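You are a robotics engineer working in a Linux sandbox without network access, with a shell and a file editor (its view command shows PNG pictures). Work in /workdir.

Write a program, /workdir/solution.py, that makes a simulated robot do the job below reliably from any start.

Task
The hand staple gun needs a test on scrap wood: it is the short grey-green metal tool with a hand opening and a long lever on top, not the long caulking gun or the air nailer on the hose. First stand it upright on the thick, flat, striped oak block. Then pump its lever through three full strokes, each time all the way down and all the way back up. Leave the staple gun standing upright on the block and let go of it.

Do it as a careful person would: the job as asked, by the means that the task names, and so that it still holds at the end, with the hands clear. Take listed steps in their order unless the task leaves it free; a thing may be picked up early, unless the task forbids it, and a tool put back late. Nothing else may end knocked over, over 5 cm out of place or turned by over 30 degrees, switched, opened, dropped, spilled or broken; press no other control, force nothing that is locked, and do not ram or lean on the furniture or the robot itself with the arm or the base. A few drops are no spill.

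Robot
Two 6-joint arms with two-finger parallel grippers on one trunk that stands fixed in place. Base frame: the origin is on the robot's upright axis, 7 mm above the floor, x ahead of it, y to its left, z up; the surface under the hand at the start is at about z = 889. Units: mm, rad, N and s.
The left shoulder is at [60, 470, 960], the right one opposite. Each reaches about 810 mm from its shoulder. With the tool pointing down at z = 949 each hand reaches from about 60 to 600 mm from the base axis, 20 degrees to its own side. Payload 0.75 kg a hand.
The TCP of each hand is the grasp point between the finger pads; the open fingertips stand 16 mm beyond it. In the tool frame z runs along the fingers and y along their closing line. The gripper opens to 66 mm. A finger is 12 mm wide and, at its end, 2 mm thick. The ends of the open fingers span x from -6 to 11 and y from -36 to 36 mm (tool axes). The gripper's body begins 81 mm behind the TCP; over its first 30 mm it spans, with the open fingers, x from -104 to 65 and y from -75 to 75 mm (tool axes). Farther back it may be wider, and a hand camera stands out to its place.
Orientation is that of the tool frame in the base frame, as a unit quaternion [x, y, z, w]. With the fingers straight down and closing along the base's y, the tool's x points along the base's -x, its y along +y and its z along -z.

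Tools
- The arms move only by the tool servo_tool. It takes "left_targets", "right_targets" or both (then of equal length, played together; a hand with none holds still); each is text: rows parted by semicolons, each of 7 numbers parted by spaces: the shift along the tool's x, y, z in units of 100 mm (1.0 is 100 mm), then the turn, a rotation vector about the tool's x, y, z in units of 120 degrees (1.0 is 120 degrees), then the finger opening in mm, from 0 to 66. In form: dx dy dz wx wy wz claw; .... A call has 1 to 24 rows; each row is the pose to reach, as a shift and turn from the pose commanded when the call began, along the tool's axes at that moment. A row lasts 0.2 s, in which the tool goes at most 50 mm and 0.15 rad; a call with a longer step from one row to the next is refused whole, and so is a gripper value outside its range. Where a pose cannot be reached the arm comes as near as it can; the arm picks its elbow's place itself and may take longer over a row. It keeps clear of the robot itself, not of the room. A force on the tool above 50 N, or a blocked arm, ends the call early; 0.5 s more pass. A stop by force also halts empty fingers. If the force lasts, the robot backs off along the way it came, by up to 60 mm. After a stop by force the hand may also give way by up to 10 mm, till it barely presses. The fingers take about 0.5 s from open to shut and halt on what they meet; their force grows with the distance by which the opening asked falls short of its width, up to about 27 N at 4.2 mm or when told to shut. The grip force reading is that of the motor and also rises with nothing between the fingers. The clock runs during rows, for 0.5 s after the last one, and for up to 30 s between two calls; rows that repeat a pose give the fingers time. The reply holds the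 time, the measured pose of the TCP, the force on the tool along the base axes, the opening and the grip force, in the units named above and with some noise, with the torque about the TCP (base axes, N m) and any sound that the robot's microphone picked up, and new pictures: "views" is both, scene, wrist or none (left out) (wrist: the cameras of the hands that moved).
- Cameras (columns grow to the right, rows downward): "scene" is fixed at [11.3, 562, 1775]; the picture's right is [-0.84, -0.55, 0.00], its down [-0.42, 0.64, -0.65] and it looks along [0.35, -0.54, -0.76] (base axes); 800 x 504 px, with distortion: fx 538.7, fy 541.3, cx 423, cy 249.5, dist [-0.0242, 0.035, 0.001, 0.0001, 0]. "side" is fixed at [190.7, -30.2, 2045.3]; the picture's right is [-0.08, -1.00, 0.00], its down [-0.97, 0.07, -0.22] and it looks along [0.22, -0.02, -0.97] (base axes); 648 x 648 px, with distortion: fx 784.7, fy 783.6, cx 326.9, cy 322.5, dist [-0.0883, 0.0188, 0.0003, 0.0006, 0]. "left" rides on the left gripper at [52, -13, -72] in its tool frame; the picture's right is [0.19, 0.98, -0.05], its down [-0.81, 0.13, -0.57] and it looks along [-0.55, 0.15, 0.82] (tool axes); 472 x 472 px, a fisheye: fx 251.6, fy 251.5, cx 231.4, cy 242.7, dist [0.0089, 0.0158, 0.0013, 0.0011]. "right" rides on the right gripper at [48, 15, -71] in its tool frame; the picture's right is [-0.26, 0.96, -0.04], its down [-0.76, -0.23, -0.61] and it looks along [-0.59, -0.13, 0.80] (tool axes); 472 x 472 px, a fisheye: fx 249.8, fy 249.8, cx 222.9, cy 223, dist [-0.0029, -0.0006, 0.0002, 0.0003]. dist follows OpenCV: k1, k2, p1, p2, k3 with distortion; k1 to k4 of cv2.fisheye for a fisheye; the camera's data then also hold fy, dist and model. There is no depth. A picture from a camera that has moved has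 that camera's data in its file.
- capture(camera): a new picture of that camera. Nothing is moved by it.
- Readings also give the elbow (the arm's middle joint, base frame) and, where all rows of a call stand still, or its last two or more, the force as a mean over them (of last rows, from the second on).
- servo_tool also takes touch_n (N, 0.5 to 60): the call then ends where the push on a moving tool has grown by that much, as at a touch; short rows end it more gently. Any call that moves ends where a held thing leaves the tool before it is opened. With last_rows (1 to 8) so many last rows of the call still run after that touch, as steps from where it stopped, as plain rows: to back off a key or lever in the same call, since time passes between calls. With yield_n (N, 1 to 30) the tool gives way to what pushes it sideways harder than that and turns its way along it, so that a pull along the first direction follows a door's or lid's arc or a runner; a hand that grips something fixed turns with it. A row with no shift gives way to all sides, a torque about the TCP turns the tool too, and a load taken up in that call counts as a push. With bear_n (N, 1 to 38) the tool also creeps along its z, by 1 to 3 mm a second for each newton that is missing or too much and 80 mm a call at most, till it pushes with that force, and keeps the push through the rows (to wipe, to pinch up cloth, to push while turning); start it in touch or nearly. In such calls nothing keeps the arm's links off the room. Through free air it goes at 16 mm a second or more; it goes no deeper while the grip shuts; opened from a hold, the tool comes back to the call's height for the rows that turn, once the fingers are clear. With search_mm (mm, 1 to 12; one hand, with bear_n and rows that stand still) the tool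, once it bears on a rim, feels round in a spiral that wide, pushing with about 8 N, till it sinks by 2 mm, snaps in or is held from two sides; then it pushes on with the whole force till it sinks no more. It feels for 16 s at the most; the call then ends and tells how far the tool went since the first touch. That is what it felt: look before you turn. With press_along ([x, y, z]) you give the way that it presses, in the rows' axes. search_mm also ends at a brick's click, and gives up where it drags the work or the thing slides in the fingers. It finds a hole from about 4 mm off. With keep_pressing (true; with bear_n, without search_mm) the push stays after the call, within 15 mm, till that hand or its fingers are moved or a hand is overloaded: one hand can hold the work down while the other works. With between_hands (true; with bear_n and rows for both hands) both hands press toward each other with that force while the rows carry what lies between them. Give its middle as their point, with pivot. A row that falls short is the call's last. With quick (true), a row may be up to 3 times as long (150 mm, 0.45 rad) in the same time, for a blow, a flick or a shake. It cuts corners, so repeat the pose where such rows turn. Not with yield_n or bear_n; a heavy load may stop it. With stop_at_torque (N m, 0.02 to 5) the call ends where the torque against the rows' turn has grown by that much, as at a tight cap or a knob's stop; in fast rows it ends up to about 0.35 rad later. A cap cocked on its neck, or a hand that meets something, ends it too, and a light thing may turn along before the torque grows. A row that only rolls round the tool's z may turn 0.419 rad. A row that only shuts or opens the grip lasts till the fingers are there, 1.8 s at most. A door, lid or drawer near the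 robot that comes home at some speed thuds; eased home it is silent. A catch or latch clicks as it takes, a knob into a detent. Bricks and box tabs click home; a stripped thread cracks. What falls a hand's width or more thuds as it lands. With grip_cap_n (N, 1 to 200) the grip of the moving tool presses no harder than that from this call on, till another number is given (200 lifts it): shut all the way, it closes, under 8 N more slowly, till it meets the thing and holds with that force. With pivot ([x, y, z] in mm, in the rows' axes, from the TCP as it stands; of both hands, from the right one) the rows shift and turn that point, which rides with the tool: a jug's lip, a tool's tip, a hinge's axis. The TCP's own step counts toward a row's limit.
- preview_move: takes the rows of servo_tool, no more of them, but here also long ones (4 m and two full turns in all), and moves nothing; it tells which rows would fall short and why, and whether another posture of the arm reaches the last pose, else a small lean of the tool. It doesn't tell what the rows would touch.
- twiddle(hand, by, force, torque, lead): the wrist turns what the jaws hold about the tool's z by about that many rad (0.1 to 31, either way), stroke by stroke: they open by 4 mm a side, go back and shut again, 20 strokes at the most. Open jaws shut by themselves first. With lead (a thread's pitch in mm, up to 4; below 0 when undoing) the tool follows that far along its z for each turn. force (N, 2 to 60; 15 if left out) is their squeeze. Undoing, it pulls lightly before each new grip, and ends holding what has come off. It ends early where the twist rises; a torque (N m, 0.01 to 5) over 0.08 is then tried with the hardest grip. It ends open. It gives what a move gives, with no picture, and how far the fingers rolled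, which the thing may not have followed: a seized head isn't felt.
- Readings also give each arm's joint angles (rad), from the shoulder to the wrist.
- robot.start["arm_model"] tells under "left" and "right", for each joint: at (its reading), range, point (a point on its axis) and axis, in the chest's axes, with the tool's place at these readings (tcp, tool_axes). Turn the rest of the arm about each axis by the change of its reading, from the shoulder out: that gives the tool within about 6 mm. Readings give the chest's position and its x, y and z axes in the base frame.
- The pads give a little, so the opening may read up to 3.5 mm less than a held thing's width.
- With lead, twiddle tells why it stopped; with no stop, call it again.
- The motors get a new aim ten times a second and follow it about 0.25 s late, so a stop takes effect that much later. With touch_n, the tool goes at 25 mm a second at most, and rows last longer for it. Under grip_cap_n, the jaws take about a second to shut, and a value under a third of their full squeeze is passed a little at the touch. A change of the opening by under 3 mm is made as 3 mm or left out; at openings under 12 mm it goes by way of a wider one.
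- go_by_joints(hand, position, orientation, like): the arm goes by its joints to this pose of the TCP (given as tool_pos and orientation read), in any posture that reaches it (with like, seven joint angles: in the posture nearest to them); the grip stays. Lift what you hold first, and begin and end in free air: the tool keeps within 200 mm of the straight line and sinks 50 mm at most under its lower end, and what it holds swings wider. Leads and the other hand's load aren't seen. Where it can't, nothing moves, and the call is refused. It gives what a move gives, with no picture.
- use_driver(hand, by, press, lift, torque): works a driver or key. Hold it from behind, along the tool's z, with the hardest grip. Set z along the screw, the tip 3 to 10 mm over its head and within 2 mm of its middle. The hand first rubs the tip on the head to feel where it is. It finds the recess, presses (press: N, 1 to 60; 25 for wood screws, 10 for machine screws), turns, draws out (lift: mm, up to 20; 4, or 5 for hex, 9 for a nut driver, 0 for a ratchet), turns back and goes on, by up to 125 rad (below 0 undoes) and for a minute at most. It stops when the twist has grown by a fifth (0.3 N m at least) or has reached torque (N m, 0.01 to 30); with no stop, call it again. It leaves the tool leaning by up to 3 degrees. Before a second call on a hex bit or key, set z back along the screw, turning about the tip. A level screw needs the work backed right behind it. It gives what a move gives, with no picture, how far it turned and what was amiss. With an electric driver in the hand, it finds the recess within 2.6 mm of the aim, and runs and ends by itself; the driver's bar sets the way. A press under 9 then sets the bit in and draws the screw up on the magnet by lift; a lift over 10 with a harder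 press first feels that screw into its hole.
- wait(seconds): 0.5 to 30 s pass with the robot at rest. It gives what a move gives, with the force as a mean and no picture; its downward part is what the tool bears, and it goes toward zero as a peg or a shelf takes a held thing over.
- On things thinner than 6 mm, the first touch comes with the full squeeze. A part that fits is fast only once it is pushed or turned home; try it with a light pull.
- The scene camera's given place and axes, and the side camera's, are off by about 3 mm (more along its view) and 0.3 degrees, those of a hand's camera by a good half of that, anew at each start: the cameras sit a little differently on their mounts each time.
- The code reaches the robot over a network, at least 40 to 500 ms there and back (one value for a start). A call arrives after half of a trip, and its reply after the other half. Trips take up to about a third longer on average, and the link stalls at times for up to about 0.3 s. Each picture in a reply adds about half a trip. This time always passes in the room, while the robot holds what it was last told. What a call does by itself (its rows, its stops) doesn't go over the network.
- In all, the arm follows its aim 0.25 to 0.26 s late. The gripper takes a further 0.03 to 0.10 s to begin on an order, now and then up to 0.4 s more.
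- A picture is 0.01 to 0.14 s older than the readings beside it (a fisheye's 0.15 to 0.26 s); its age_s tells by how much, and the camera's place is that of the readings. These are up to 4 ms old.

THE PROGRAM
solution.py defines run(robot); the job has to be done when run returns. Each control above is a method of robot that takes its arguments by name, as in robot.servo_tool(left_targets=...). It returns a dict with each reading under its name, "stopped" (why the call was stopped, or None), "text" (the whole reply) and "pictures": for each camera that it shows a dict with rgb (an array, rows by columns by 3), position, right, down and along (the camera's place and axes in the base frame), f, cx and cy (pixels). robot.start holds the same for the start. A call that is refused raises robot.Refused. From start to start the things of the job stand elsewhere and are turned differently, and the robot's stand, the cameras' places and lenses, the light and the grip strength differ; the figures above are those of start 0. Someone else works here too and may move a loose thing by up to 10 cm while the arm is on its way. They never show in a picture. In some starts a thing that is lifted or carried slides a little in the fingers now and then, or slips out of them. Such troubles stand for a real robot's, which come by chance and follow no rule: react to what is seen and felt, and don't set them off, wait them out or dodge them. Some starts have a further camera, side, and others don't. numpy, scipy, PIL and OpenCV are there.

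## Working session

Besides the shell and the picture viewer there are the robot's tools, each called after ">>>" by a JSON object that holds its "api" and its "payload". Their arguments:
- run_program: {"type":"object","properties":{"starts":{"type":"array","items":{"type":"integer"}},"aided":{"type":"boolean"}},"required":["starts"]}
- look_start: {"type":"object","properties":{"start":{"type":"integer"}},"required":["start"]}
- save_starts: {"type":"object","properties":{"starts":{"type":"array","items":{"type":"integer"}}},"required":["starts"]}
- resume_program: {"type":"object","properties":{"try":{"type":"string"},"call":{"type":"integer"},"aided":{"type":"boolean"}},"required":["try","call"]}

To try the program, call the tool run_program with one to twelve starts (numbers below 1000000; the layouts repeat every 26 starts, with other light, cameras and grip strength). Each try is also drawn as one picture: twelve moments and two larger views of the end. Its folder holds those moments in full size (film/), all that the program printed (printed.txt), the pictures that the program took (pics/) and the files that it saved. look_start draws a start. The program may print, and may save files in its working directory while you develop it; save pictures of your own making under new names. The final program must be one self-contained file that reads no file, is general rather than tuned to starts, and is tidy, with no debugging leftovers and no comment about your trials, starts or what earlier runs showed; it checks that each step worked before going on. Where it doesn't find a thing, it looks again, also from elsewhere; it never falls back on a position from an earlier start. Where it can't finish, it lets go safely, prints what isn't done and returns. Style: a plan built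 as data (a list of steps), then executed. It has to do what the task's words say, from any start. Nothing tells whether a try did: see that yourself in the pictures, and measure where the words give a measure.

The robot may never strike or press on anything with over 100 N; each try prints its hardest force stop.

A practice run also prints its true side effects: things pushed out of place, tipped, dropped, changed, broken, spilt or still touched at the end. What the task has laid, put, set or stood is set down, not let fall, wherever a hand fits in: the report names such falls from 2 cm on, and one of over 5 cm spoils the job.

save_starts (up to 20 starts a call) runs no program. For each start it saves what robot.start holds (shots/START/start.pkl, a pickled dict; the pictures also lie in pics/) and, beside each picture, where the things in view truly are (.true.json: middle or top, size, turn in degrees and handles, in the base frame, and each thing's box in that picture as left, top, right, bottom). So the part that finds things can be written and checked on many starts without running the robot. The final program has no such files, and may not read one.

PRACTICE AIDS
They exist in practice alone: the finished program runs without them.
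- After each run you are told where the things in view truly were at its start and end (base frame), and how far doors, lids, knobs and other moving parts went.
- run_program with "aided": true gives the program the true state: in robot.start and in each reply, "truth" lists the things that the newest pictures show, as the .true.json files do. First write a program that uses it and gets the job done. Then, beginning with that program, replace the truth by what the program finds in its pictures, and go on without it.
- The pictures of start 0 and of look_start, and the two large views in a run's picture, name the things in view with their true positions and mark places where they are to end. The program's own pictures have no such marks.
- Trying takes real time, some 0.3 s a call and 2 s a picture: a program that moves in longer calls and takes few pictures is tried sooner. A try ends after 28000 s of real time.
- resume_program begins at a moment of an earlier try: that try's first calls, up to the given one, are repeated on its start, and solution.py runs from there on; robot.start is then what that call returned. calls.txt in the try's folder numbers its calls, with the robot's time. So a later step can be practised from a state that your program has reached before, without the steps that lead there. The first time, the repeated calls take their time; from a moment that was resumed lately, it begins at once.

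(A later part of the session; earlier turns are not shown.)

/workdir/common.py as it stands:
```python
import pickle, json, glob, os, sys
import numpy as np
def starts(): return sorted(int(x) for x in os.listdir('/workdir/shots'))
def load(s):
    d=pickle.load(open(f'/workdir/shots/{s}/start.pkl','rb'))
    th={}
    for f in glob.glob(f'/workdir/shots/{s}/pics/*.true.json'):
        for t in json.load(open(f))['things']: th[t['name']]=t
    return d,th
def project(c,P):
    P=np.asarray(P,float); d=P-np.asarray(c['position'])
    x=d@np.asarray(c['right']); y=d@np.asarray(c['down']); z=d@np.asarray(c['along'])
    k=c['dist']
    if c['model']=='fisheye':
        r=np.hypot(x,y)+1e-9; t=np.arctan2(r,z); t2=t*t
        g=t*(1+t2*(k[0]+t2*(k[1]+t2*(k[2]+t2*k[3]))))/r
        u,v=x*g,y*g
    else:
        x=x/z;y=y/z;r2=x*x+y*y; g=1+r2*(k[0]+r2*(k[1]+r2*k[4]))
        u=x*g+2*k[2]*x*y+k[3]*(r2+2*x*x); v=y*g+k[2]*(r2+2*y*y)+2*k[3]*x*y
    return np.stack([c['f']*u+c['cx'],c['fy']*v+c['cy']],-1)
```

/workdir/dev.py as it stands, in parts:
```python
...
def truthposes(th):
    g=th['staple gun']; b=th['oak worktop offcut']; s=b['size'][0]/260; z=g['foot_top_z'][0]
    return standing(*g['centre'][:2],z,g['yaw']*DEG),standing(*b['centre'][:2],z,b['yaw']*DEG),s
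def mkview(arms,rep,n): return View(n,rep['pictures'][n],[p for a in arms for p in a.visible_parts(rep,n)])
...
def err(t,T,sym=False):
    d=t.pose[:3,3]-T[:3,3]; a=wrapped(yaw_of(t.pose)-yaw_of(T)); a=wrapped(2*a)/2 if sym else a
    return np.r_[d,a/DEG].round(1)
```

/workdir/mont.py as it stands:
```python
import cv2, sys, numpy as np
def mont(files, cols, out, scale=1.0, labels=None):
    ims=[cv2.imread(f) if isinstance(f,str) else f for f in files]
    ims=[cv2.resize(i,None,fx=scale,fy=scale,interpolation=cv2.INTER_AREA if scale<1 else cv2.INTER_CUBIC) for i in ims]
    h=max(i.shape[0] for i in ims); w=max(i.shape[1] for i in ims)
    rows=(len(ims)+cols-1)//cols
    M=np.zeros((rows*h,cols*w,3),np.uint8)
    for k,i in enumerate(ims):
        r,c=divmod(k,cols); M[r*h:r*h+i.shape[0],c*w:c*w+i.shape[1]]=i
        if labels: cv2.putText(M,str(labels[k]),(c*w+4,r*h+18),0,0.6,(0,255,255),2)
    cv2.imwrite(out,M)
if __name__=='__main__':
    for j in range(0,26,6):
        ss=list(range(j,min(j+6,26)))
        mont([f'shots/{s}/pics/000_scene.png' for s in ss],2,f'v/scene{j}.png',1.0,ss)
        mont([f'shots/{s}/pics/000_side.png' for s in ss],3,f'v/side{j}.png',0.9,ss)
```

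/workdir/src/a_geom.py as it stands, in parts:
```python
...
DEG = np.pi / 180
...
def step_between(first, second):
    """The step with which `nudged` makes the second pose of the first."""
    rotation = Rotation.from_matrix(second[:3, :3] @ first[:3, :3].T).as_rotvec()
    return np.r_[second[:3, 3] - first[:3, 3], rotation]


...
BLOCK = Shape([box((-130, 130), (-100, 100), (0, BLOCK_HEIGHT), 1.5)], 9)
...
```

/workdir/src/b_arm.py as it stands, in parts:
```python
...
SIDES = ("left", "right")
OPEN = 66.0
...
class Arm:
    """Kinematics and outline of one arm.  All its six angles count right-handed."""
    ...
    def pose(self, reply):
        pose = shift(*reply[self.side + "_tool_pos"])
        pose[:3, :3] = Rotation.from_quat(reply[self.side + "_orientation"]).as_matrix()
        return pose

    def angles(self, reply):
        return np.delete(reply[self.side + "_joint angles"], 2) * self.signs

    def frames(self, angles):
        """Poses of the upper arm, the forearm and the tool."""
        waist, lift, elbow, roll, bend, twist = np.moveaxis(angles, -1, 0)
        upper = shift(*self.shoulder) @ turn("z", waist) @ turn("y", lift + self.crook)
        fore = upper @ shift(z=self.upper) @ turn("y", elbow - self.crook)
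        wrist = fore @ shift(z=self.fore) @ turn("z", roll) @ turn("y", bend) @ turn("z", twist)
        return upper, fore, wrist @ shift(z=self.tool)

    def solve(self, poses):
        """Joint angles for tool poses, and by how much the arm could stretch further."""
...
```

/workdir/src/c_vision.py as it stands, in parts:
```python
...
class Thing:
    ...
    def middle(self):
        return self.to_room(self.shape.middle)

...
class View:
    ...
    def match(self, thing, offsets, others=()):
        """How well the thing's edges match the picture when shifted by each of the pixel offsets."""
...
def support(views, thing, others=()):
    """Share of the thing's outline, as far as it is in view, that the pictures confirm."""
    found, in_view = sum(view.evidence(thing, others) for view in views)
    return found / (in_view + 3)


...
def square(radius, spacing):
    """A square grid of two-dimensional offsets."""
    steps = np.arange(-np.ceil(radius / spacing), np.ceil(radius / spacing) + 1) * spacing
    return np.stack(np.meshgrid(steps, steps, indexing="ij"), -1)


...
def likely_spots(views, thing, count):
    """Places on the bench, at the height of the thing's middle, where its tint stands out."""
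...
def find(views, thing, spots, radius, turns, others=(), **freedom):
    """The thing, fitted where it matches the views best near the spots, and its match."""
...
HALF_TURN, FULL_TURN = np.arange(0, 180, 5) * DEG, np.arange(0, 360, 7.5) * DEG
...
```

>>> {"api": "run_program", "payload": {"starts": [52,53,56,57,59,60,61,64,67,68,73,74], "aided": true}}

```text
start 52: the program ran to its end; ended at 36 s after 22 calls; force stops 0; side effects: none; picture: runs/007_start52/film.png
truly, at the start (base frame, mm): staple gun middle [532.0, 109.0, 949.0], turned -119.0 degrees; oak worktop offcut middle [404.0, -225.0, 909.0], turned 81.0 degrees; staple gun lever middle [547.0, 134.0, 1030.0], turned to -0.0 degrees (shut 0.0, open 24.0); caulking gun rod middle [427.0, 613.0, 916.0], slid to 0.0 (shut 0.0, open 142.0); caulking gun middle [632.0, 473.0, 911.0], turned 45.0 degrees; caulking gun trigger middle [573.0, 567.0, 908.0], turned to -0.0 degrees (shut 0.0, open 24.0); nailer magazine middle [614.0, -429.0, 931.0], slid to 0.0 (shut 0.0, open 116.0); nailer magazine catch middle [649.0, -500.0, 931.0], slid to -0.0 (shut 0.0, open 3.0); nailer safety nose middle [593.0, -286.0, 920.0], slid to -0.0 (shut 0.0, open 8.0)
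truly, at the end (base frame, mm): staple gun middle [532.0, 109.0, 949.0], turned -119.0 degrees; oak worktop offcut middle [404.0, -225.0, 909.0], turned 81.0 degrees; staple gun lever middle [547.0, 134.0, 1030.0], turned to -0.0 degrees (shut 0.0, open 24.0); nailer safety nose middle [593.0, -286.0, 920.0], slid to -0.0 (shut 0.0, open 8.0); nailer magazine middle [614.0, -429.0, 931.0], slid to 0.0 (shut 0.0, open 116.0)
truly, parts that move: staple gun lever turns from 0 (shut) to 24 (open) degrees: -0 at the start, -0 to -0 on the way, -0 at the end; caulking gun rod slides from 0 (shut) to 142 (open) mm: 0 at the start, 0 to 0 on the way, 0 at the end; caulking gun trigger turns from 0 (shut) to 24 (open) degrees: -0 at the start, -0 to -0 on the way, -0 at the end; nailer magazine slides from 0 (shut) to 116 (open) mm: 0 at the start, 0 to 0 on the way, 0 at the end; nailer magazine catch slides from 0 (shut) to 3 (open) mm: -0 at the start, -0 to -0 on the way, -0 at the end; nailer safety nose slides from 0 (shut) to 8 (open) mm: -0 at the start, -0 to -0 on the way, -0 at the end; nailer trigger slides from 0 (shut) to 7 (open) mm: -0 at the start, -0 to -0 on the way, -0 at the end; air coupler collar slides from 0 (shut) to 6 (open) mm: -0 at the start, -0 to -0 on the way, -0 at the end

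start 53: the program ran to its end; ended at 32 s after 22 calls; force stops 0; side effects: none; picture: runs/007_start53/film.png
truly, at the start (base frame, mm): staple gun middle [521.0, 59.0, 942.0], turned -42.0 degrees; oak worktop offcut middle [548.0, -226.0, 902.0], turned 4.0 degrees; staple gun lever middle [500.0, 78.0, 1020.0], turned to -0.0 degrees (shut 0.0, open 24.0)
truly, at the end (base frame, mm): staple gun middle [521.0, 59.0, 942.0], turned -42.0 degrees; oak worktop offcut middle [548.0, -226.0, 902.0], turned 4.0 degrees; staple gun lever middle [500.0, 78.0, 1020.0], turned to -0.0 degrees (shut 0.0, open 24.0)
truly, parts that move: staple gun lever turns from 0 (shut) to 24 (open) degrees: -0 at the start, -0 to -0 on the way, -0 at the end; caulking gun trigger turns from 0 (shut) to 24 (open) degrees: -0 at the start, -0 to -0 on the way, -0 at the end; nailer safety nose slides from 0 (shut) to 8 (open) mm: -0 at the start, -0 to -0 on the way, -0 at the end; nailer magazine slides from 0 (shut) to 113 (open) mm: 0 at the start, 0 to 0 on the way, 0 at the end; nailer trigger slides from 0 (shut) to 7 (open) mm: -0 at the start, -0 to -0 on the way, -0 at the end; nailer magazine catch slides from 0 (shut) to 3 (open) mm: -0 at the start, -0 to -0 on the way, -0 at the end

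start 56: the program ran to its end; ended at 33 s after 22 calls; force stops 0; side effects: none; picture: runs/007_start56/film.png
truly, at the start (base frame, mm): staple gun middle [566.0, 46.0, 858.0], turned -48.0 degrees; oak worktop offcut middle [526.0, -169.0, 821.0], turned 84.0 degrees; staple gun lever middle [548.0, 66.0, 932.0], turned to -0.0 degrees (shut 0.0, open 24.0); nailer safety nose middle [656.0, -190.0, 832.0], slid to -0.0 (shut 0.0, open 8.0)
truly, at the end (base frame, mm): staple gun middle [566.0, 46.0, 858.0], turned -48.0 degrees; oak worktop offcut middle [526.0, -169.0, 821.0], turned 84.0 degrees; staple gun lever middle [548.0, 66.0, 932.0], turned to -0.0 degrees (shut 0.0, open 24.0)
truly, parts that move: staple gun lever turns from 0 (shut) to 24 (open) degrees: -0 at the start, -0 to -0 on the way, -0 at the end; nailer safety nose slides from 0 (shut) to 8 (open) mm: -0 at the start, -0 to -0 on the way, -0 at the end; nailer magazine slides from 0 (shut) to 106 (open) mm: 0 at the start, 0 to 0 on the way, 0 at the end; nailer magazine catch slides from 0 (shut) to 3 (open) mm: -0 at the start, -0 to -0 on the way, -0 at the end

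start 57: the program ran to its end; ended at 31 s after 22 calls; force stops 0; side effects: none; picture: runs/007_start57/film.png
truly, at the start (base frame, mm): staple gun middle [512.0, 160.0, 839.0], turned 138.0 degrees; oak worktop offcut middle [452.0, -217.0, 803.0], turned 95.0 degrees; staple gun lever middle [531.0, 142.0, 911.0], turned to -0.0 degrees (shut 0.0, open 24.0); nozzle cap middle [595.0, 395.0, 811.0], turned 47.0 degrees
truly, at the end (base frame, mm): staple gun middle [512.0, 160.0, 839.0], turned 138.0 degrees; oak worktop offcut middle [452.0, -217.0, 803.0], turned 95.0 degrees; staple gun lever middle [531.0, 142.0, 911.0], turned to -0.0 degrees (shut 0.0, open 24.0)
truly, parts that move: staple gun lever turns from 0 (shut) to 24 (open) degrees: -0 at the start, -0 to -0 on the way, -0 at the end; nailer magazine slides from 0 (shut) to 103 (open) mm: 0 at the start, 0 to 0 on the way, 0 at the end; nailer magazine catch slides from 0 (shut) to 3 (open) mm: -0 at the start, -0 to -0 on the way, -0 at the end; nailer safety nose slides from 0 (shut) to 8 (open) mm: -0 at the start, -0 to -0 on the way, -0 at the end

start 59: the program ran to its end; ended at 31 s after 22 calls; force stops 0; side effects: none; picture: runs/007_start59/film.png
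truly, at the start (base frame, mm): staple gun middle [470.0, 102.0, 1026.0], turned 26.0 degrees; oak worktop offcut middle [440.0, -208.0, 985.0], turned -120.0 degrees; staple gun lever middle [444.0, 89.0, 1108.0], turned to -0.0 degrees (shut 0.0, open 24.0); caulking gun middle [626.0, 512.0, 988.0], turned 2.0 degrees; nozzle cap middle [581.0, 327.0, 994.0], turned 2.0 degrees; nailer magazine middle [640.0, -398.0, 1008.0], slid to 0.0 (shut 0.0, open 117.0); nailer magazine catch middle [678.0, -468.0, 1008.0], slid to -0.0 (shut 0.0, open 3.0); nailer safety nose middle [613.0, -253.0, 997.0], slid to -0.0 (shut 0.0, open 9.0); caulking gun trigger middle [647.0, 623.0, 985.0], turned to -0.0 degrees (shut 0.0, open 24.0); caulking gun rod middle [570.0, 757.0, 993.0], slid to 0.0 (shut 0.0, open 144.0)
truly, at the end (base frame, mm): staple gun middle [470.0, 102.0, 1026.0], turned 26.0 degrees; oak worktop offcut middle [440.0, -208.0, 985.0], turned -120.0 degrees; staple gun lever middle [444.0, 89.0, 1108.0], turned to -0.0 degrees (shut 0.0, open 24.0); nozzle cap middle [581.0, 327.0, 994.0], turned 2.0 degrees; nailer safety nose middle [613.0, -253.0, 997.0], slid to -0.0 (shut 0.0, open 9.0); nailer magazine middle [640.0, -398.0, 1008.0], slid to 0.0 (shut 0.0, open 117.0); caulking gun middle [626.0, 512.0, 988.0], turned 2.0 degrees; nailer magazine catch middle [678.0, -468.0, 1008.0], slid to -0.0 (shut 0.0, open 3.0)
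truly, parts that move: staple gun lever turns from 0 (shut) to 24 (open) degrees: -0 at the start, -0 to -0 on the way, -0 at the end; nailer magazine slides from 0 (shut) to 117 (open) mm: 0 at the start, 0 to 0 on the way, 0 at the end; nailer magazine catch slides from 0 (shut) to 3 (open) mm: -0 at the start, -0 to -0 on the way, -0 at the end; nailer safety nose slides from 0 (shut) to 9 (open) mm: -0 at the start, -0 to -0 on the way, -0 at the end; caulking gun trigger turns from 0 (shut) to 24 (open) degrees: -0 at the start, -0 to -0 on the way, -0 at the end; caulking gun rod slides from 0 (shut) to 144 (open) mm: 0 at the start, 0 to 0 on the way, 0 at the end; nailer trigger slides from 0 (shut) to 7 (open) mm: -0 at the start, -0 to -0 on the way, -0 at the end; air coupler collar slides from 0 (shut) to 6 (open) mm: -0 at the start, -0 to -0 on the way, -0 at the end

start 60: the program ran to its end; ended at 37 s after 22 calls; force stops 0; side effects: none; picture: runs/007_start60/film.png
truly, at the start (base frame, mm): staple gun middle [575.0, 177.0, 879.0], turned 133.0 degrees; oak worktop offcut middle [487.0, -166.0, 842.0], turned -115.0 degrees; staple gun lever middle [593.0, 158.0, 953.0], turned to -0.0 degrees (shut 0.0, open 24.0); caulking gun rod middle [434.0, 610.0, 849.0], slid to 0.0 (shut 0.0, open 130.0); caulking gun trigger middle [569.0, 574.0, 841.0], turned to -0.0 degrees (shut 0.0, open 24.0)
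truly, at the end (base frame, mm): staple gun middle [575.0, 177.0, 879.0], turned 133.0 degrees; oak worktop offcut middle [487.0, -166.0, 842.0], turned -115.0 degrees; staple gun lever middle [593.0, 158.0, 953.0], turned to -0.0 degrees (shut 0.0, open 24.0)
truly, parts that move: staple gun lever turns from 0 (shut) to 24 (open) degrees: -0 at the start, -0 to -0 on the way, -0 at the end; caulking gun rod slides from 0 (shut) to 130 (open) mm: 0 at the start, 0 to 0 on the way, 0 at the end; caulking gun trigger turns from 0 (shut) to 24 (open) degrees: -0 at the start, -0 to -0 on the way, -0 at the end; nailer magazine slides from 0 (shut) to 106 (open) mm: 0 at the start, 0 to 0 on the way, 0 at the end; nailer safety nose slides from 0 (shut) to 8 (open) mm: -0 at the start, -0 to -0 on the way, -0 at the end; nailer magazine catch slides from 0 (shut) to 3 (open) mm: -0 at the start, -0 to -0 on the way, -0 at the end; nailer trigger slides from 0 (shut) to 7 (open) mm: -0 at the start, -0 to -0 on the way, -0 at the end

start 61: the program ran to its end; ended at 40 s after 22 calls; force stops 0; side effects: none; picture: runs/007_start61/film.png
truly, at the start (base frame, mm): staple gun middle [698.0, 216.0, 1037.0], turned -23.0 degrees; oak worktop offcut middle [688.0, -214.0, 995.0], turned 106.0 degrees; staple gun lever middle [671.0, 227.0, 1119.0], turned to -0.0 degrees (shut 0.0, open 24.0)
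truly, at the end (base frame, mm): staple gun middle [698.0, 216.0, 1037.0], turned -23.0 degrees; oak worktop offcut middle [688.0, -214.0, 995.0], turned 106.0 degrees; staple gun lever middle [671.0, 227.0, 1119.0], turned to -0.0 degrees (shut 0.0, open 24.0)
truly, parts that move: staple gun lever turns from 0 (shut) to 24 (open) degrees: -0 at the start, -0 to -0 on the way, -0 at the end; caulking gun rod slides from 0 (shut) to 145 (open) mm: 0 at the start, 0 to 0 on the way, 0 at the end; nailer safety nose slides from 0 (shut) to 9 (open) mm: -0 at the start, -0 to -0 on the way, -0 at the end; nailer magazine slides from 0 (shut) to 118 (open) mm: 0 at the start, 0 to 0 on the way, 0 at the end

start 64: the program ran to its end; ended at 33 s after 22 calls; force stops 0; side effects: none; picture: runs/007_start64/film.png
truly, at the start (base frame, mm): staple gun middle [616.0, 242.0, 927.0], turned 108.0 degrees; oak worktop offcut middle [483.0, -125.0, 887.0], turned 53.0 degrees; staple gun lever middle [625.0, 214.0, 1007.0], turned to -0.0 degrees (shut 0.0, open 24.0)
truly, at the end (base frame, mm): staple gun middle [616.0, 242.0, 927.0], turned 108.0 degrees; oak worktop offcut middle [483.0, -125.0, 887.0], turned 53.0 degrees; staple gun lever middle [625.0, 214.0, 1007.0], turned to -0.0 degrees (shut 0.0, open 24.0)
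truly, parts that move: staple gun lever turns from 0 (shut) to 24 (open) degrees: -0 at the start, -0 to -0 on the way, -0 at the end; nailer magazine slides from 0 (shut) to 115 (open) mm: 0 at the start, 0 to 0 on the way, 0 at the end; nailer safety nose slides from 0 (shut) to 8 (open) mm: -0 at the start, -0 to -0 on the way, -0 at the end; nailer magazine catch slides from 0 (shut) to 3 (open) mm: -0 at the start, -0 to -0 on the way, -0 at the end; nailer trigger slides from 0 (shut) to 7 (open) mm: -0 at the start, -0 to -0 on the way, -0 at the end; air coupler collar slides from 0 (shut) to 6 (open) mm: -0 at the start, -0 to -0 on the way, -0 at the end

start 67: the program ran to its end; ended at 30 s after 22 calls; force stops 0; side effects: none; picture: runs/007_start67/film.png
truly, at the start (base frame, mm): 
truly, at the end (base frame, mm): staple gun middle [411.0, -1.0, 1033.0], turned -122.0 degrees; oak worktop offcut middle [440.0, -457.0, 992.0], turned 125.0 degrees; staple gun lever middle [427.0, 23.0, 1114.0], turned to -0.0 degrees (shut 0.0, open 24.0); caulking gun middle [556.0, 399.0, 994.0], turned 24.0 degrees; caulking gun trigger middle [535.0, 509.0, 992.0], turned to -0.0 degrees (shut 0.0, open 24.0); nozzle cap middle [582.0, 211.0, 1001.0], turned 24.0 degrees; caulking gun rod middle [414.0, 605.0, 1000.0], slid to 0.0 (shut 0.0, open 143.0); nailer safety nose middle [620.0, -360.0, 1004.0], slid to -0.0 (shut 0.0, open 8.0); nailer magazine middle [660.0, -501.0, 1014.0], slid to 0.0 (shut 0.0, open 117.0)
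truly, parts that move: staple gun lever turns from 0 (shut) to 24 (open) degrees: -0 at the start, -0 to -0 on the way, -0 at the end; caulking gun trigger turns from 0 (shut) to 24 (open) degrees: -0 at the start, -0 to -0 on the way, -0 at the end; caulking gun rod slides from 0 (shut) to 143 (open) mm: 0 at the start, 0 to 0 on the way, 0 at the end; nailer safety nose slides from 0 (shut) to 8 (open) mm: -0 at the start, -0 to -0 on the way, -0 at the end; nailer magazine slides from 0 (shut) to 117 (open) mm: 0 at the start, 0 to 0 on the way, 0 at the end; nailer trigger slides from 0 (shut) to 7 (open) mm: -0 at the start, -0 to -0 on the way, -0 at the end; nailer magazine catch slides from 0 (shut) to 3 (open) mm: -0 at the start, -0 to -0 on the way, -0 at the end; air coupler collar slides from 0 (shut) to 6 (open) mm: -0 at the start, -0 to -0 on the way, -0 at the end

start 68: the program ran to its end; ended at 34 s after 22 calls; force stops 0; side effects: none; picture: runs/007_start68/film.png
truly, at the start (base frame, mm): staple gun middle [483.0, 6.0, 1058.0], turned 44.0 degrees; oak worktop offcut middle [510.0, -358.0, 1017.0], turned 7.0 degrees; staple gun lever middle [462.0, -14.0, 1139.0], turned to -0.0 degrees (shut 0.0, open 24.0); caulking gun middle [649.0, 424.0, 1019.0], turned -1.0 degrees; caulking gun rod middle [605.0, 672.0, 1025.0], slid to 0.0 (shut 0.0, open 143.0); nozzle cap middle [595.0, 242.0, 1025.0], turned -1.0 degrees; caulking gun trigger middle [675.0, 534.0, 1016.0], turned to -0.0 degrees (shut 0.0, open 24.0); nailer safety nose middle [693.0, -335.0, 1029.0], slid to -0.0 (shut 0.0, open 9.0); tile wedge middle [468.0, 525.0, 756.0], turned -19.0 degrees; nailer magazine middle [732.0, -477.0, 1039.0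], slid to 0.0 (shut 0.0, open 117.0); brad box middle [448.0, 621.0, 764.0], turned -92.0 degrees
truly, at the end (base frame, mm): staple gun middle [483.0, 6.0, 1058.0], turned 44.0 degrees; oak worktop offcut middle [510.0, -358.0, 1017.0], turned 7.0 degrees; staple gun lever middle [462.0, -14.0, 1139.0], turned to -0.0 degrees (shut 0.0, open 24.0); nozzle cap middle [595.0, 242.0, 1025.0], turned -1.0 degrees; caulking gun middle [649.0, 424.0, 1019.0], turned -1.0 degrees; nailer safety nose middle [693.0, -335.0, 1029.0], slid to -0.0 (shut 0.0, open 9.0)
truly, parts that move: staple gun lever turns from 0 (shut) to 24 (open) degrees: -0 at the start, -0 to -0 on the way, -0 at the end; caulking gun rod slides from 0 (shut) to 143 (open) mm: 0 at the start, 0 to 0 on the way, 0 at the end; caulking gun trigger turns from 0 (shut) to 24 (open) degrees: -0 at the start, -0 to -0 on the way, -0 at the end; nailer safety nose slides from 0 (shut) to 9 (open) mm: -0 at the start, -0 to -0 on the way, -0 at the end; nailer magazine slides from 0 (shut) to 117 (open) mm: 0 at the start, 0 to 0 on the way, 0 at the end; nailer trigger slides from 0 (shut) to 7 (open) mm: -0 at the start, -0 to -0 on the way, -0 at the end; nailer magazine catch slides from 0 (shut) to 3 (open) mm: -0 at the start, -0 to -0 on the way, -0 at the end; air coupler collar slides from 0 (shut) to 6 (open) mm: -0 at the start, -0 to -0 on the way, -0 at the end

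start 73: the program ran to its end; ended at 31 s after 22 calls; force stops 0; side effects: none; picture: runs/007_start73/film.png
truly, at the start (base frame, mm): staple gun middle [493.0, 253.0, 933.0], turned 2.0 degrees; oak worktop offcut middle [539.0, -41.0, 897.0], turned 88.0 degrees; staple gun lever middle [467.0, 252.0, 1006.0], turned to -0.0 degrees (shut 0.0, open 24.0); work light battery middle [-56.0, -674.0, 987.0], turned 140.0 degrees
truly, at the end (base frame, mm): staple gun middle [493.0, 253.0, 933.0], turned 2.0 degrees; oak worktop offcut middle [539.0, -41.0, 897.0], turned 88.0 degrees; staple gun lever middle [467.0, 252.0, 1006.0], turned to -0.0 degrees (shut 0.0, open 24.0)
truly, parts that move: staple gun lever turns from 0 (shut) to 24 (open) degrees: -0 at the start, -0 to -0 on the way, -0 at the end; nailer magazine slides from 0 (shut) to 104 (open) mm: 0 at the start, 0 to 0 on the way, 0 at the end; nailer magazine catch slides from 0 (shut) to 3 (open) mm: -0 at the start, -0 to -0 on the way, -0 at the end; nailer safety nose slides from 0 (shut) to 8 (open) mm: -0 at the start, -0 to -0 on the way, -0 at the end; air coupler collar slides from 0 (shut) to 6 (open) mm: -0 at the start, -0 to -0 on the way, -0 at the end; nailer trigger slides from 0 (shut) to 7 (open) mm: -0 at the start, -0 to -0 on the way, -0 at the end

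start 74: the program ran to its end; ended at 37 s after 22 calls; force stops 0; side effects: none; picture: runs/007_start74/film.png
truly, at the start (base frame, mm): staple gun middle [653.0, 114.0, 928.0], turned 78.0 degrees; oak worktop offcut middle [501.0, -238.0, 887.0], turned 98.0 degrees; staple gun lever middle [647.0, 85.0, 1009.0], turned to -0.0 degrees (shut 0.0, open 24.0); caulking gun rod middle [472.0, 657.0, 895.0], slid to 0.0 (shut 0.0, open 143.0); caulking gun middle [687.0, 529.0, 890.0], turned 48.0 degrees; caulking gun trigger middle [622.0, 620.0, 887.0], turned to -0.0 degrees (shut 0.0, open 24.0)
truly, at the end (base frame, mm): staple gun middle [653.0, 114.0, 928.0], turned 78.0 degrees; oak worktop offcut middle [501.0, -238.0, 887.0], turned 98.0 degrees; staple gun lever middle [647.0, 85.0, 1009.0], turned to -0.0 degrees (shut 0.0, open 24.0)
truly, parts that move: staple gun lever turns from 0 (shut) to 24 (open) degrees: -0 at the start, -0 to -0 on the way, -0 at the end; caulking gun rod slides from 0 (shut) to 143 (open) mm: 0 at the start, 0 to 0 on the way, 0 at the end; caulking gun trigger turns from 0 (shut) to 24 (open) degrees: -0 at the start, -0 to -0 on the way, -0 at the end; nailer safety nose slides from 0 (shut) to 8 (open) mm: -0 at the start, -0 to -0 on the way, -0 at the end; nailer magazine slides from 0 (shut) to 116 (open) mm: 0 at the start, 0 to 0 on the way, 0 at the end; nailer magazine catch slides from 0 (shut) to 3 (open) mm: -0 at the start, -0 to -0 on the way, -0 at the end; nailer trigger slides from 0 (shut) to 7 (open) mm: -0 at the start, -0 to -0 on the way, -0 at the end
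```

```bash
cd /workdir
cat > t_w.py <<'E'
from dev import *
ims=[]
for s in (52,53,56,57,59,60,61,64,67,68,73,74):
    D=pickle.load(open(f'runs/007_start{s}/survey.pkl','rb')); d=D['start']
    for side in SIDES:
        L=[l for l in D['log'] if l[0]==side]
        c=np.array([l[1] for l in L]); m=np.array([l[2] for l in L])
        e=(c-m)[1:-1]/DEG; sg=np.sign(np.diff(c,axis=0))[:-1]; big=np.abs(np.diff(m,axis=0))[:-1]>0.01
        o=[]
        for j in range(6):
            k=big[:,j]; A=np.c_[np.ones(k.sum()),sg[k,j]]; x=np.linalg.lstsq(A,e[k,j],rcond=None)[0]; o.append('%5.1f±%.1f(%.1f)'%(*x,np.std(A@x-e[k,j])))
        if s<60: print(s,side[0],*o)
    if s==52: print(D['log'][0][3]); print(D['survey'].keys()); print(d['arm_model']['left']['range'])
    if s in (52,59,61,67): ims+= [cv2.resize(D['survey']['pictures'][n]['rgb'][...,::-1],None,fx=k,fy=k,interpolation=cv2.INTER_AREA) for n,k in (('scene',.59),('side',.6),('left',.85),('right',.85))]
mont(ims,4,'v/a.png',1.0)
E
python t_w.py
```

```text
52 l   0.3±0.1(0.1)  -0.7±1.7(1.0)  -0.3±1.8(2.0)  -0.3±0.3(0.2)   0.1±1.2(0.9)   0.0±0.1(0.4)
52 r  -0.2±0.2(0.1)  -1.2±1.8(0.8)   0.5±1.9(1.6)   0.4±0.3(0.2)  -0.2±1.1(0.7)   0.2±0.3(0.1)
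time_s: 2.1
left_tool_pos: [328.0, 342.7, 1280.0]
left_orientation: [0.346, 0.916, -0.073, 0.192]
left_wrist_force: [-10.1, 5.0, -16.8]
left_torque: [0.07, 0.01, 0.05]
left_opening: 0.0
left_grip_force: 25.8
left_joint angles: [0.344, -0.213, 0.0, 1.066, 0.157, 1.899, -0.298]
left_elbow: [55.0, 471.8, 1266.0]
right_tool_pos: [299.8, -469.8, 1157.7]
right_orientation: [0.002, 1.0, 0.001, -0.003]
right_wrist_force: [0.8, 0.9, 0.7]
right_torque: [0.07, 0.05, -0.02]
right_opening: 66.0
right_grip_force: 0.1
right_joint angles: [0.0, -0.339, 0.0, 1.587, 0.002, 1.901, 0.002]
right_elbow: [17.0, -470.1, 1263.0]
left joints allow a turn about the tool's z of: [2.618, -3.316]
chest position: [-0.0, 0.1, 960.0]
chest axes: [[1.0, 0.0, 0.0], [0.0, 1.0, 0.0], [0.0, 0.0, 1.0]]
dict_keys(['stopped', 'text', 'time_s', 'left_tool_pos', 'left_orientation', 'left_wrist_force', 'left_torque', 'left_opening', 'left_grip_force', 'left_joint angles', 'left_elbow', 'right_tool_pos', 'right_orientation', 'right_wrist_force', 'right_torque', 'right_opening', 'right_grip_force', 'right_joint angles', 'right_elbow', "right joints allow a turn about the tool's z of", 'chest position', 'chest axes', 'truth', 'pictures'])
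[[-3.05433, 3.05433], [-1.81514, 1.22173], [0.0, 0.0], [0.03491, 3.10669], [-3.05433, 3.05433], [-1.8326, 2.19911], [-3.05433, 3.05433]]
53 l  -0.7±0.1(0.1)   0.1±1.8(1.0)  -1.6±1.9(2.0)   1.0±0.3(0.2)   0.9±1.4(0.6)  -0.0±0.2(0.3)
53 r  -0.3±0.2(0.1)  -0.6±1.7(1.0)  -0.5±1.8(1.9)   0.3±0.5(0.2)   0.3±1.3(0.7)   0.1±0.2(0.1)
56 l  -0.7±0.3(0.0)  -0.0±1.5(1.2)  -1.6±1.8(2.6)   1.0±0.4(0.1)   0.9±1.4(1.2)  -0.1±0.2(0.2)
56 r   0.5±0.2(0.1)  -0.6±1.2(0.9)   0.0±0.9(1.8)  -0.7±0.3(0.2)   0.0±0.8(0.9)   0.2±0.2(0.1)
57 l  -0.6±0.2(0.1)  -0.1±1.9(0.4)  -0.7±2.2(0.8)   0.6±0.3(0.2)   0.4±0.9(0.7)   0.0±0.1(0.2)
57 r   0.8±0.1(0.1)   0.2±2.2(1.1)  -1.6±2.8(2.3)  -1.0±0.3(0.3)   1.0±1.4(1.2)   0.4±0.0(0.4)
59 l   0.2±0.0(0.2)   0.3±1.4(1.7)  -2.0±1.3(3.3)   1.4±-0.1(0.8)   1.7±1.5(1.5)  -2.0±-0.2(0.7)
59 r  -0.2±0.2(0.1)  -0.9±1.8(0.9)   0.0±2.0(2.0)   0.3±0.4(0.3)   0.1±1.4(0.6)   0.2±0.2(0.2)
```

View /workdir/v/a.png

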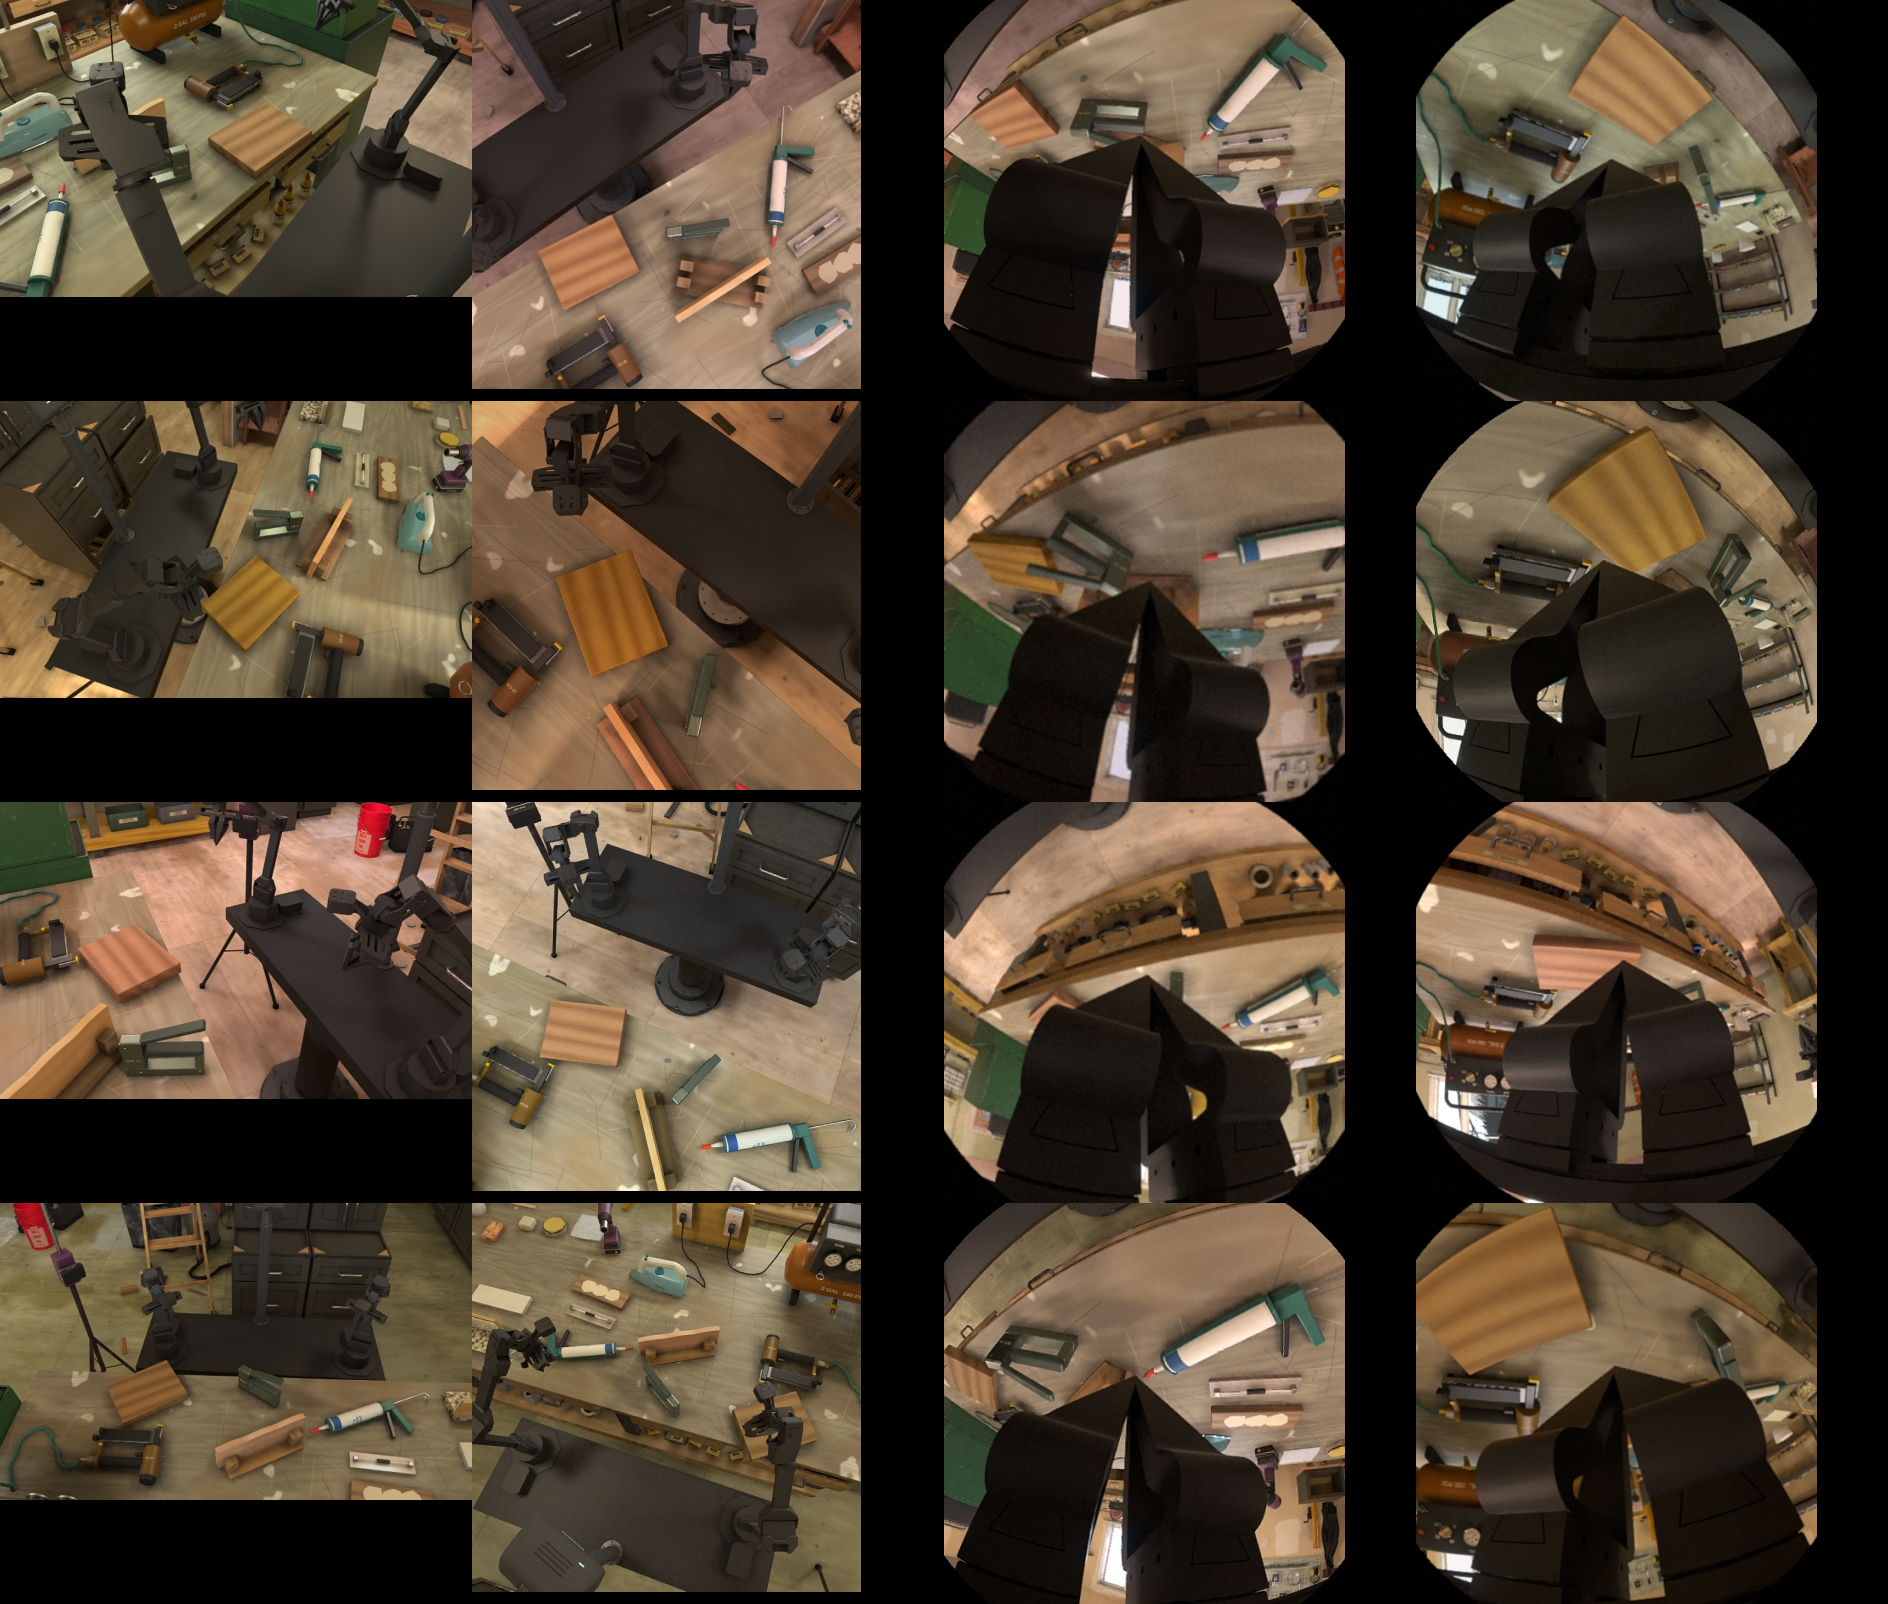

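```bash
cd /workdir && cat > t_w.py <<'E'
from dev import *
np.set_printoptions(precision=1)
for s,side in ((53,'left'),(59,'left'),(57,'right')):
    D=pickle.load(open(f'runs/007_start{s}/survey.pkl','rb')); d=D['start']; a=Arm(d,side)
    L=[l for l in D['log'] if l[0]==side]
    print(s,side,d[side+'_tool_pos'],d[side+'_orientation'])
    q0=a.angles(d)
    for l in L:
        print('  move',(l[1]-q0)/DEG,'lag',(l[1]-l[2])/DEG,'cart',step_between(a.frames(l[2])[2],a.frames(l[1])[2])/[1,1,1,DEG,DEG,DEG],l[4]); q0=l[1]
E
python t_w.py
```

```text
53 left [262.9, 124.8, 1195.3] [0.0, 1.0, 0.004, -0.002]
  move [ 39.7 -31.4  25.4  -9.3 -17.2  76.9] lag [-1.  -0.7 -0.1  1.  -0.1 -0.1] cart [-4.3 -0.3  4.2  0.4 -1.1 -0.1] [10.7, -4.2, 18.0]
  move [ -0.5  32.4 -31.4   9.5  -8.3 -17.7] lag [-0.7  0.3  0.1  1.1 -0.6 -0.3] cart [ 2.4 -2.8 -1.9  0.6 -0.5  0.3] [-18.9, 7.5, -18.0]
  move [  0.3   9.9 -18.3  11.7  16.7  -8.5] lag [-0.6  3.6 -7.   1.6  3.4  0.4] cart [ 1.2 -1.6  0.   0.7 -0.2  0.6] [-12.9, 3.6, -11.0]
  move [ -0.3  -9.9  18.3 -11.7 -16.7   8.5] lag [-0.9 -1.1 -0.8  0.8  0.2  0.3] cart [-7.4 -2.7 13.8  0.1 -1.9 -0.7] [25.7, -9.5, 20.0]
  move [  0.6 -13.3  23.8 -12.7 -16.4  14.5] lag [-0.4 -1.7  0.2  0.3 -0.4  0.3] cart [-7.6 -0.2 12.7 -0.3 -1.8 -0.5] [20.3, -7.3, 16.5]
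  move [ -0.6  13.3 -23.8  12.7  16.4 -14.5] lag [-0.9  1.8 -2.9  1.3  1.5 -0.4] cart [ 2.  -4.6 -0.9  0.9  0.1  0.2] [-20.6, 8.1, -21.0]
  move [  1.3   8.3 -18.3  -3.6  18.   -1.7] lag [-0.7  2.2 -4.2  1.   2.1 -0.5] cart [ 0.3 -2.4 -1.1  0.6 -0.   0.5] [-9.5, 2.0, -7.6]
  move [ -1.3  -8.3  18.3   3.6 -18.    1.7] lag [-0.9 -2.3  1.5  1.2 -1.1 -0.1] cart [-8.2 -1.5 13.6  0.1 -2.2 -0.1] [25.6, -8.6, 19.2]
  move [  0.5 -32.4  31.4  -9.5   8.3  17.7] lag [-1.4 -0.3 -0.4  0.9  0.5 -0.4] cart [-5.2 -2.5  2.5  0.5 -0.3 -0.4] [10.7, -5.9, 14.3]
59 left [300.0, 469.9, 1157.2] [-0.001, 1.0, 0.001, -0.005]
  move [-19.7   7.4 -30.   -9.4  -0.6  17.6] lag [ 0.4  0.3 -0.5 -0.9 -0.4  0.4] cart [ 2.4 -1.6  1.9 -0.7 -0.4 -0.5] [-10.0, 3.6, -17.2]
  move [ -0.5  32.4 -31.4   9.5  -8.3 -17.7] lag [ 0.3 -0.8  1.4 -0.4 -1.5 -0.3] cart [ 1.1  0.6  1.7 -0.7 -0.7  0.3] [-15.9, 6.9, -16.3]
  move [  0.3   9.9 -18.4  11.7  16.7  -8.5] lag [ 0.3  1.1 -2.1  2.   2.1 -1.7] cart [-0.9  9.  -1.   0.6  0.5  3.6] [-5.4, 2.1, -2.9]
  move [ -0.3  -9.9  18.4 -11.7 -16.7   8.5] lag [ 0.  -1.6  0.3  1.5  0.4 -2. ] cart [-6.4  8.2 11.8 -0.2 -1.   2.7] [23.2, -7.0, 19.4]
  move [  0.6 -13.3  23.8 -12.7 -16.3  14.5] lag [-0.  -1.  -0.8  2.   0.5 -2.9] cart [-2.9  7.8 11.4 -0.  -0.7  3.1] [19.6, -7.1, 17.6]
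  move [ -0.6  13.3 -23.8  12.7  16.3 -14.5] lag [ 0.3  1.2 -2.2  1.8  1.6 -2.3] cart [3.3 7.8 0.1 0.4 0.4 3.4] [-21.9, 8.9, -23.6]
  move [  1.3   8.4 -18.4  -3.6  18.1  -1.7] lag [  0.4   5.1 -10.2   1.    5.9  -2.7] cart [1.9 6.4 0.3 0.3 0.9 3.3] [-17.7, 5.1, -17.9]
  move [ -1.3  -8.4  18.4   3.6 -18.1   1.7] lag [ 0.  -0.7 -1.7  1.8  1.6 -1.9] cart [-5.8  9.1 13.4  0.2 -0.9  2.8] [25.1, -8.1, 22.4]
  move [  0.5 -32.4  31.4  -9.5   8.3  17.7] lag [-1.9  0.4 -2.   1.9  1.7 -3.9] cart [-4.6 -1.9  5.6  0.4  0.6  2.6] [9.4, -5.4, 15.5]
57 right [267.3, -113.6, 1126.9] [0.0, 1.0, -0.005, -0.003]
  move [-40.  -25.4   1.8   9.2   0.4 -77.2] lag [ 0.8 -0.7 -0.3 -0.7  0.2  0.4] cart [-4.9  0.3  4.8 -0.2 -0.9  0. ] [12.0, 5.3, 15.5]
  move [  0.5  32.5 -31.6  -9.5  -8.2  17.7] lag [ 0.9  1.3 -2.  -1.2  0.7  0.1] cart [ 2.3  4.5 -0.8 -0.8 -0.3  0. ] [-19.4, -8.5, -20.8]
  move [ -4.2  10.9 -18.   17.6  12.1  -9. ] lag [ 0.6  4.4 -8.6 -0.2  3.9  1.2] cart [ 1.3  3.8 -0.2 -0.5 -0.2  0.3] [-16.6, -3.8, -13.9]
  move [  4.2 -10.9  18.  -17.6 -12.1   9. ] lag [ 1.  -1.7  0.4 -1.6 -0.3  0.4] cart [-7.8  1.1 12.6 -0.4 -1.8 -0.3] [24.1, 8.3, 19.1]
  move [  5.7 -14.   23.6 -18.1 -10.   16.1] lag [ 0.8 -1.8  0.7 -1.4 -0.4  0.6] cart [-7.4 -1.8 11.6 -0.2 -1.9 -0.3] [20.2, 7.7, 16.3]
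  move [ -5.7  14.  -23.6  18.1  10.  -16.1] lag [ 0.5  0.8 -1.2 -0.9  0.3 -0.1] cart [ 1.9  2.3 -0.4 -0.6 -0.4  0.1] [-20.8, -6.6, -20.6]
  move [ -1.3   8.2 -18.    3.6  17.9   1.7] lag [ 0.8  3.  -5.9 -1.1  3.   0.5] cart [ 0.2  2.7 -0.8 -0.7 -0.  -0.4] [-11.8, -3.1, -10.1]
  move [  1.3  -8.2  18.   -3.6 -17.9  -1.7] lag [ 0.9 -2.7  2.5 -1.3 -1.5 -0. ] cart [-8.4  0.9 11.1 -0.4 -1.8  0.1] [24.0, 6.9, 20.0]
  move [ -0.5 -32.5  31.6   9.5   8.2 -17.7] lag [ 1.6 -0.7  0.2 -1.2 -0.   0.8] cart [-5.1  2.8  1.8 -0.5 -0.5  0.1] [9.4, 5.7, 14.2]
```

```bash
cd /workdir && cat > t_w.py <<'E'
from dev import *
import re
seen=set()
for s in (52,53,56,57,59,60,61,64,67,68,73,74):
    D=pickle.load(open(f'runs/007_start{s}/survey.pkl','rb')); d=D['start']
    for k,l in enumerate(D['log']):
        for line in l[3].split('\n'):
            if not re.match(r'(left|right|chest|time)[_ ](tool_pos|orient|wrist_f|torque|opening|grip_f|joint|elbow|position|axes|s)',line):
                a=Arm(d,l[0]); print(s,k,l[0],a.solve(a.frames(l[1])[2])[1].round(1),line[:400])
    if s in (59,61): print(d['left_tool_pos'],d['left_orientation'],d['right_tool_pos'],d['right_orientation'])
E
python t_w.py | head -20; head -8 runs/007_start59/calls.txt | cut -c1-200
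```

```text
59 3 left 0.0 left hand out of reach, approached as far as the arm can: row 3 (row 3: the arm is stretched; short by 7.0 mm and 0.052 rad)
[300.0, 469.9, 1157.2] [-0.001, 1.0, 0.001, -0.005] [300.2, -469.7, 1157.6] [0.001, 1.0, 0.001, -0.003]
[300.4, 470.6, 1157.3] [0.0, 1.0, 0.0, -0.004] [300.1, -470.3, 1157.1] [0.0, 1.0, -0.001, -0.004]
1 2.0 s servo_tool
2 4.0 s servo_tool
3 4.1 s capture
4 4.2 s capture
5 4.3 s capture
6 4.5 s capture
7 8.1 s servo_tool
8 9.5 s servo_tool
```

```bash
cd /workdir
cat > t_w.py <<'E'
from dev import *
ims=[]
for s in (0,7):
    d,th=load(s); G,B,sc=truthposes(th); arms=[Arm(d,h) for h in SIDES]; v=mkview(arms,d,'scene')
    b=Thing(BLOCK,'wood',B,sc); print(b.middle,likely_spots([v],b,8).tolist(),v.match(b,square(4,1)).max())
    t,sc2=find([v],b,[b.middle[:2]],60,HALF_TURN,level=20); print(err(t,B),sc2,support([v],t))
    ims.append(cv2.imread(f'v/o{s}.png'))
mont(ims,2,'v/a.png',0.9)
E
python t_w.py
```

```text
[ 404.   -225.    909.02] [[740.0, 20.0], [240.0, 200.0], [740.0, -320.0], [420.0, -270.0], [430.0, -180.0], [290.0, -160.0], [880.0, 400.0], [200.0, -460.0]] 1.0510701638132964
[-3.7  3.5 -3.6 -0.1] 2.012307839241149 0.9131349433989903
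[ 440.   -208.    985.24] [[740.0, 70.0], [200.0, -350.0], [200.0, 90.0], [200.0, -70.0], [470.0, -240.0], [760.0, -280.0], [880.0, 460.0], [1000.0, -390.0]] 1.004027340277351
[  -2.7   -0.4   -2.  -180. ] 1.9699305553694202 0.8846766006320539
```

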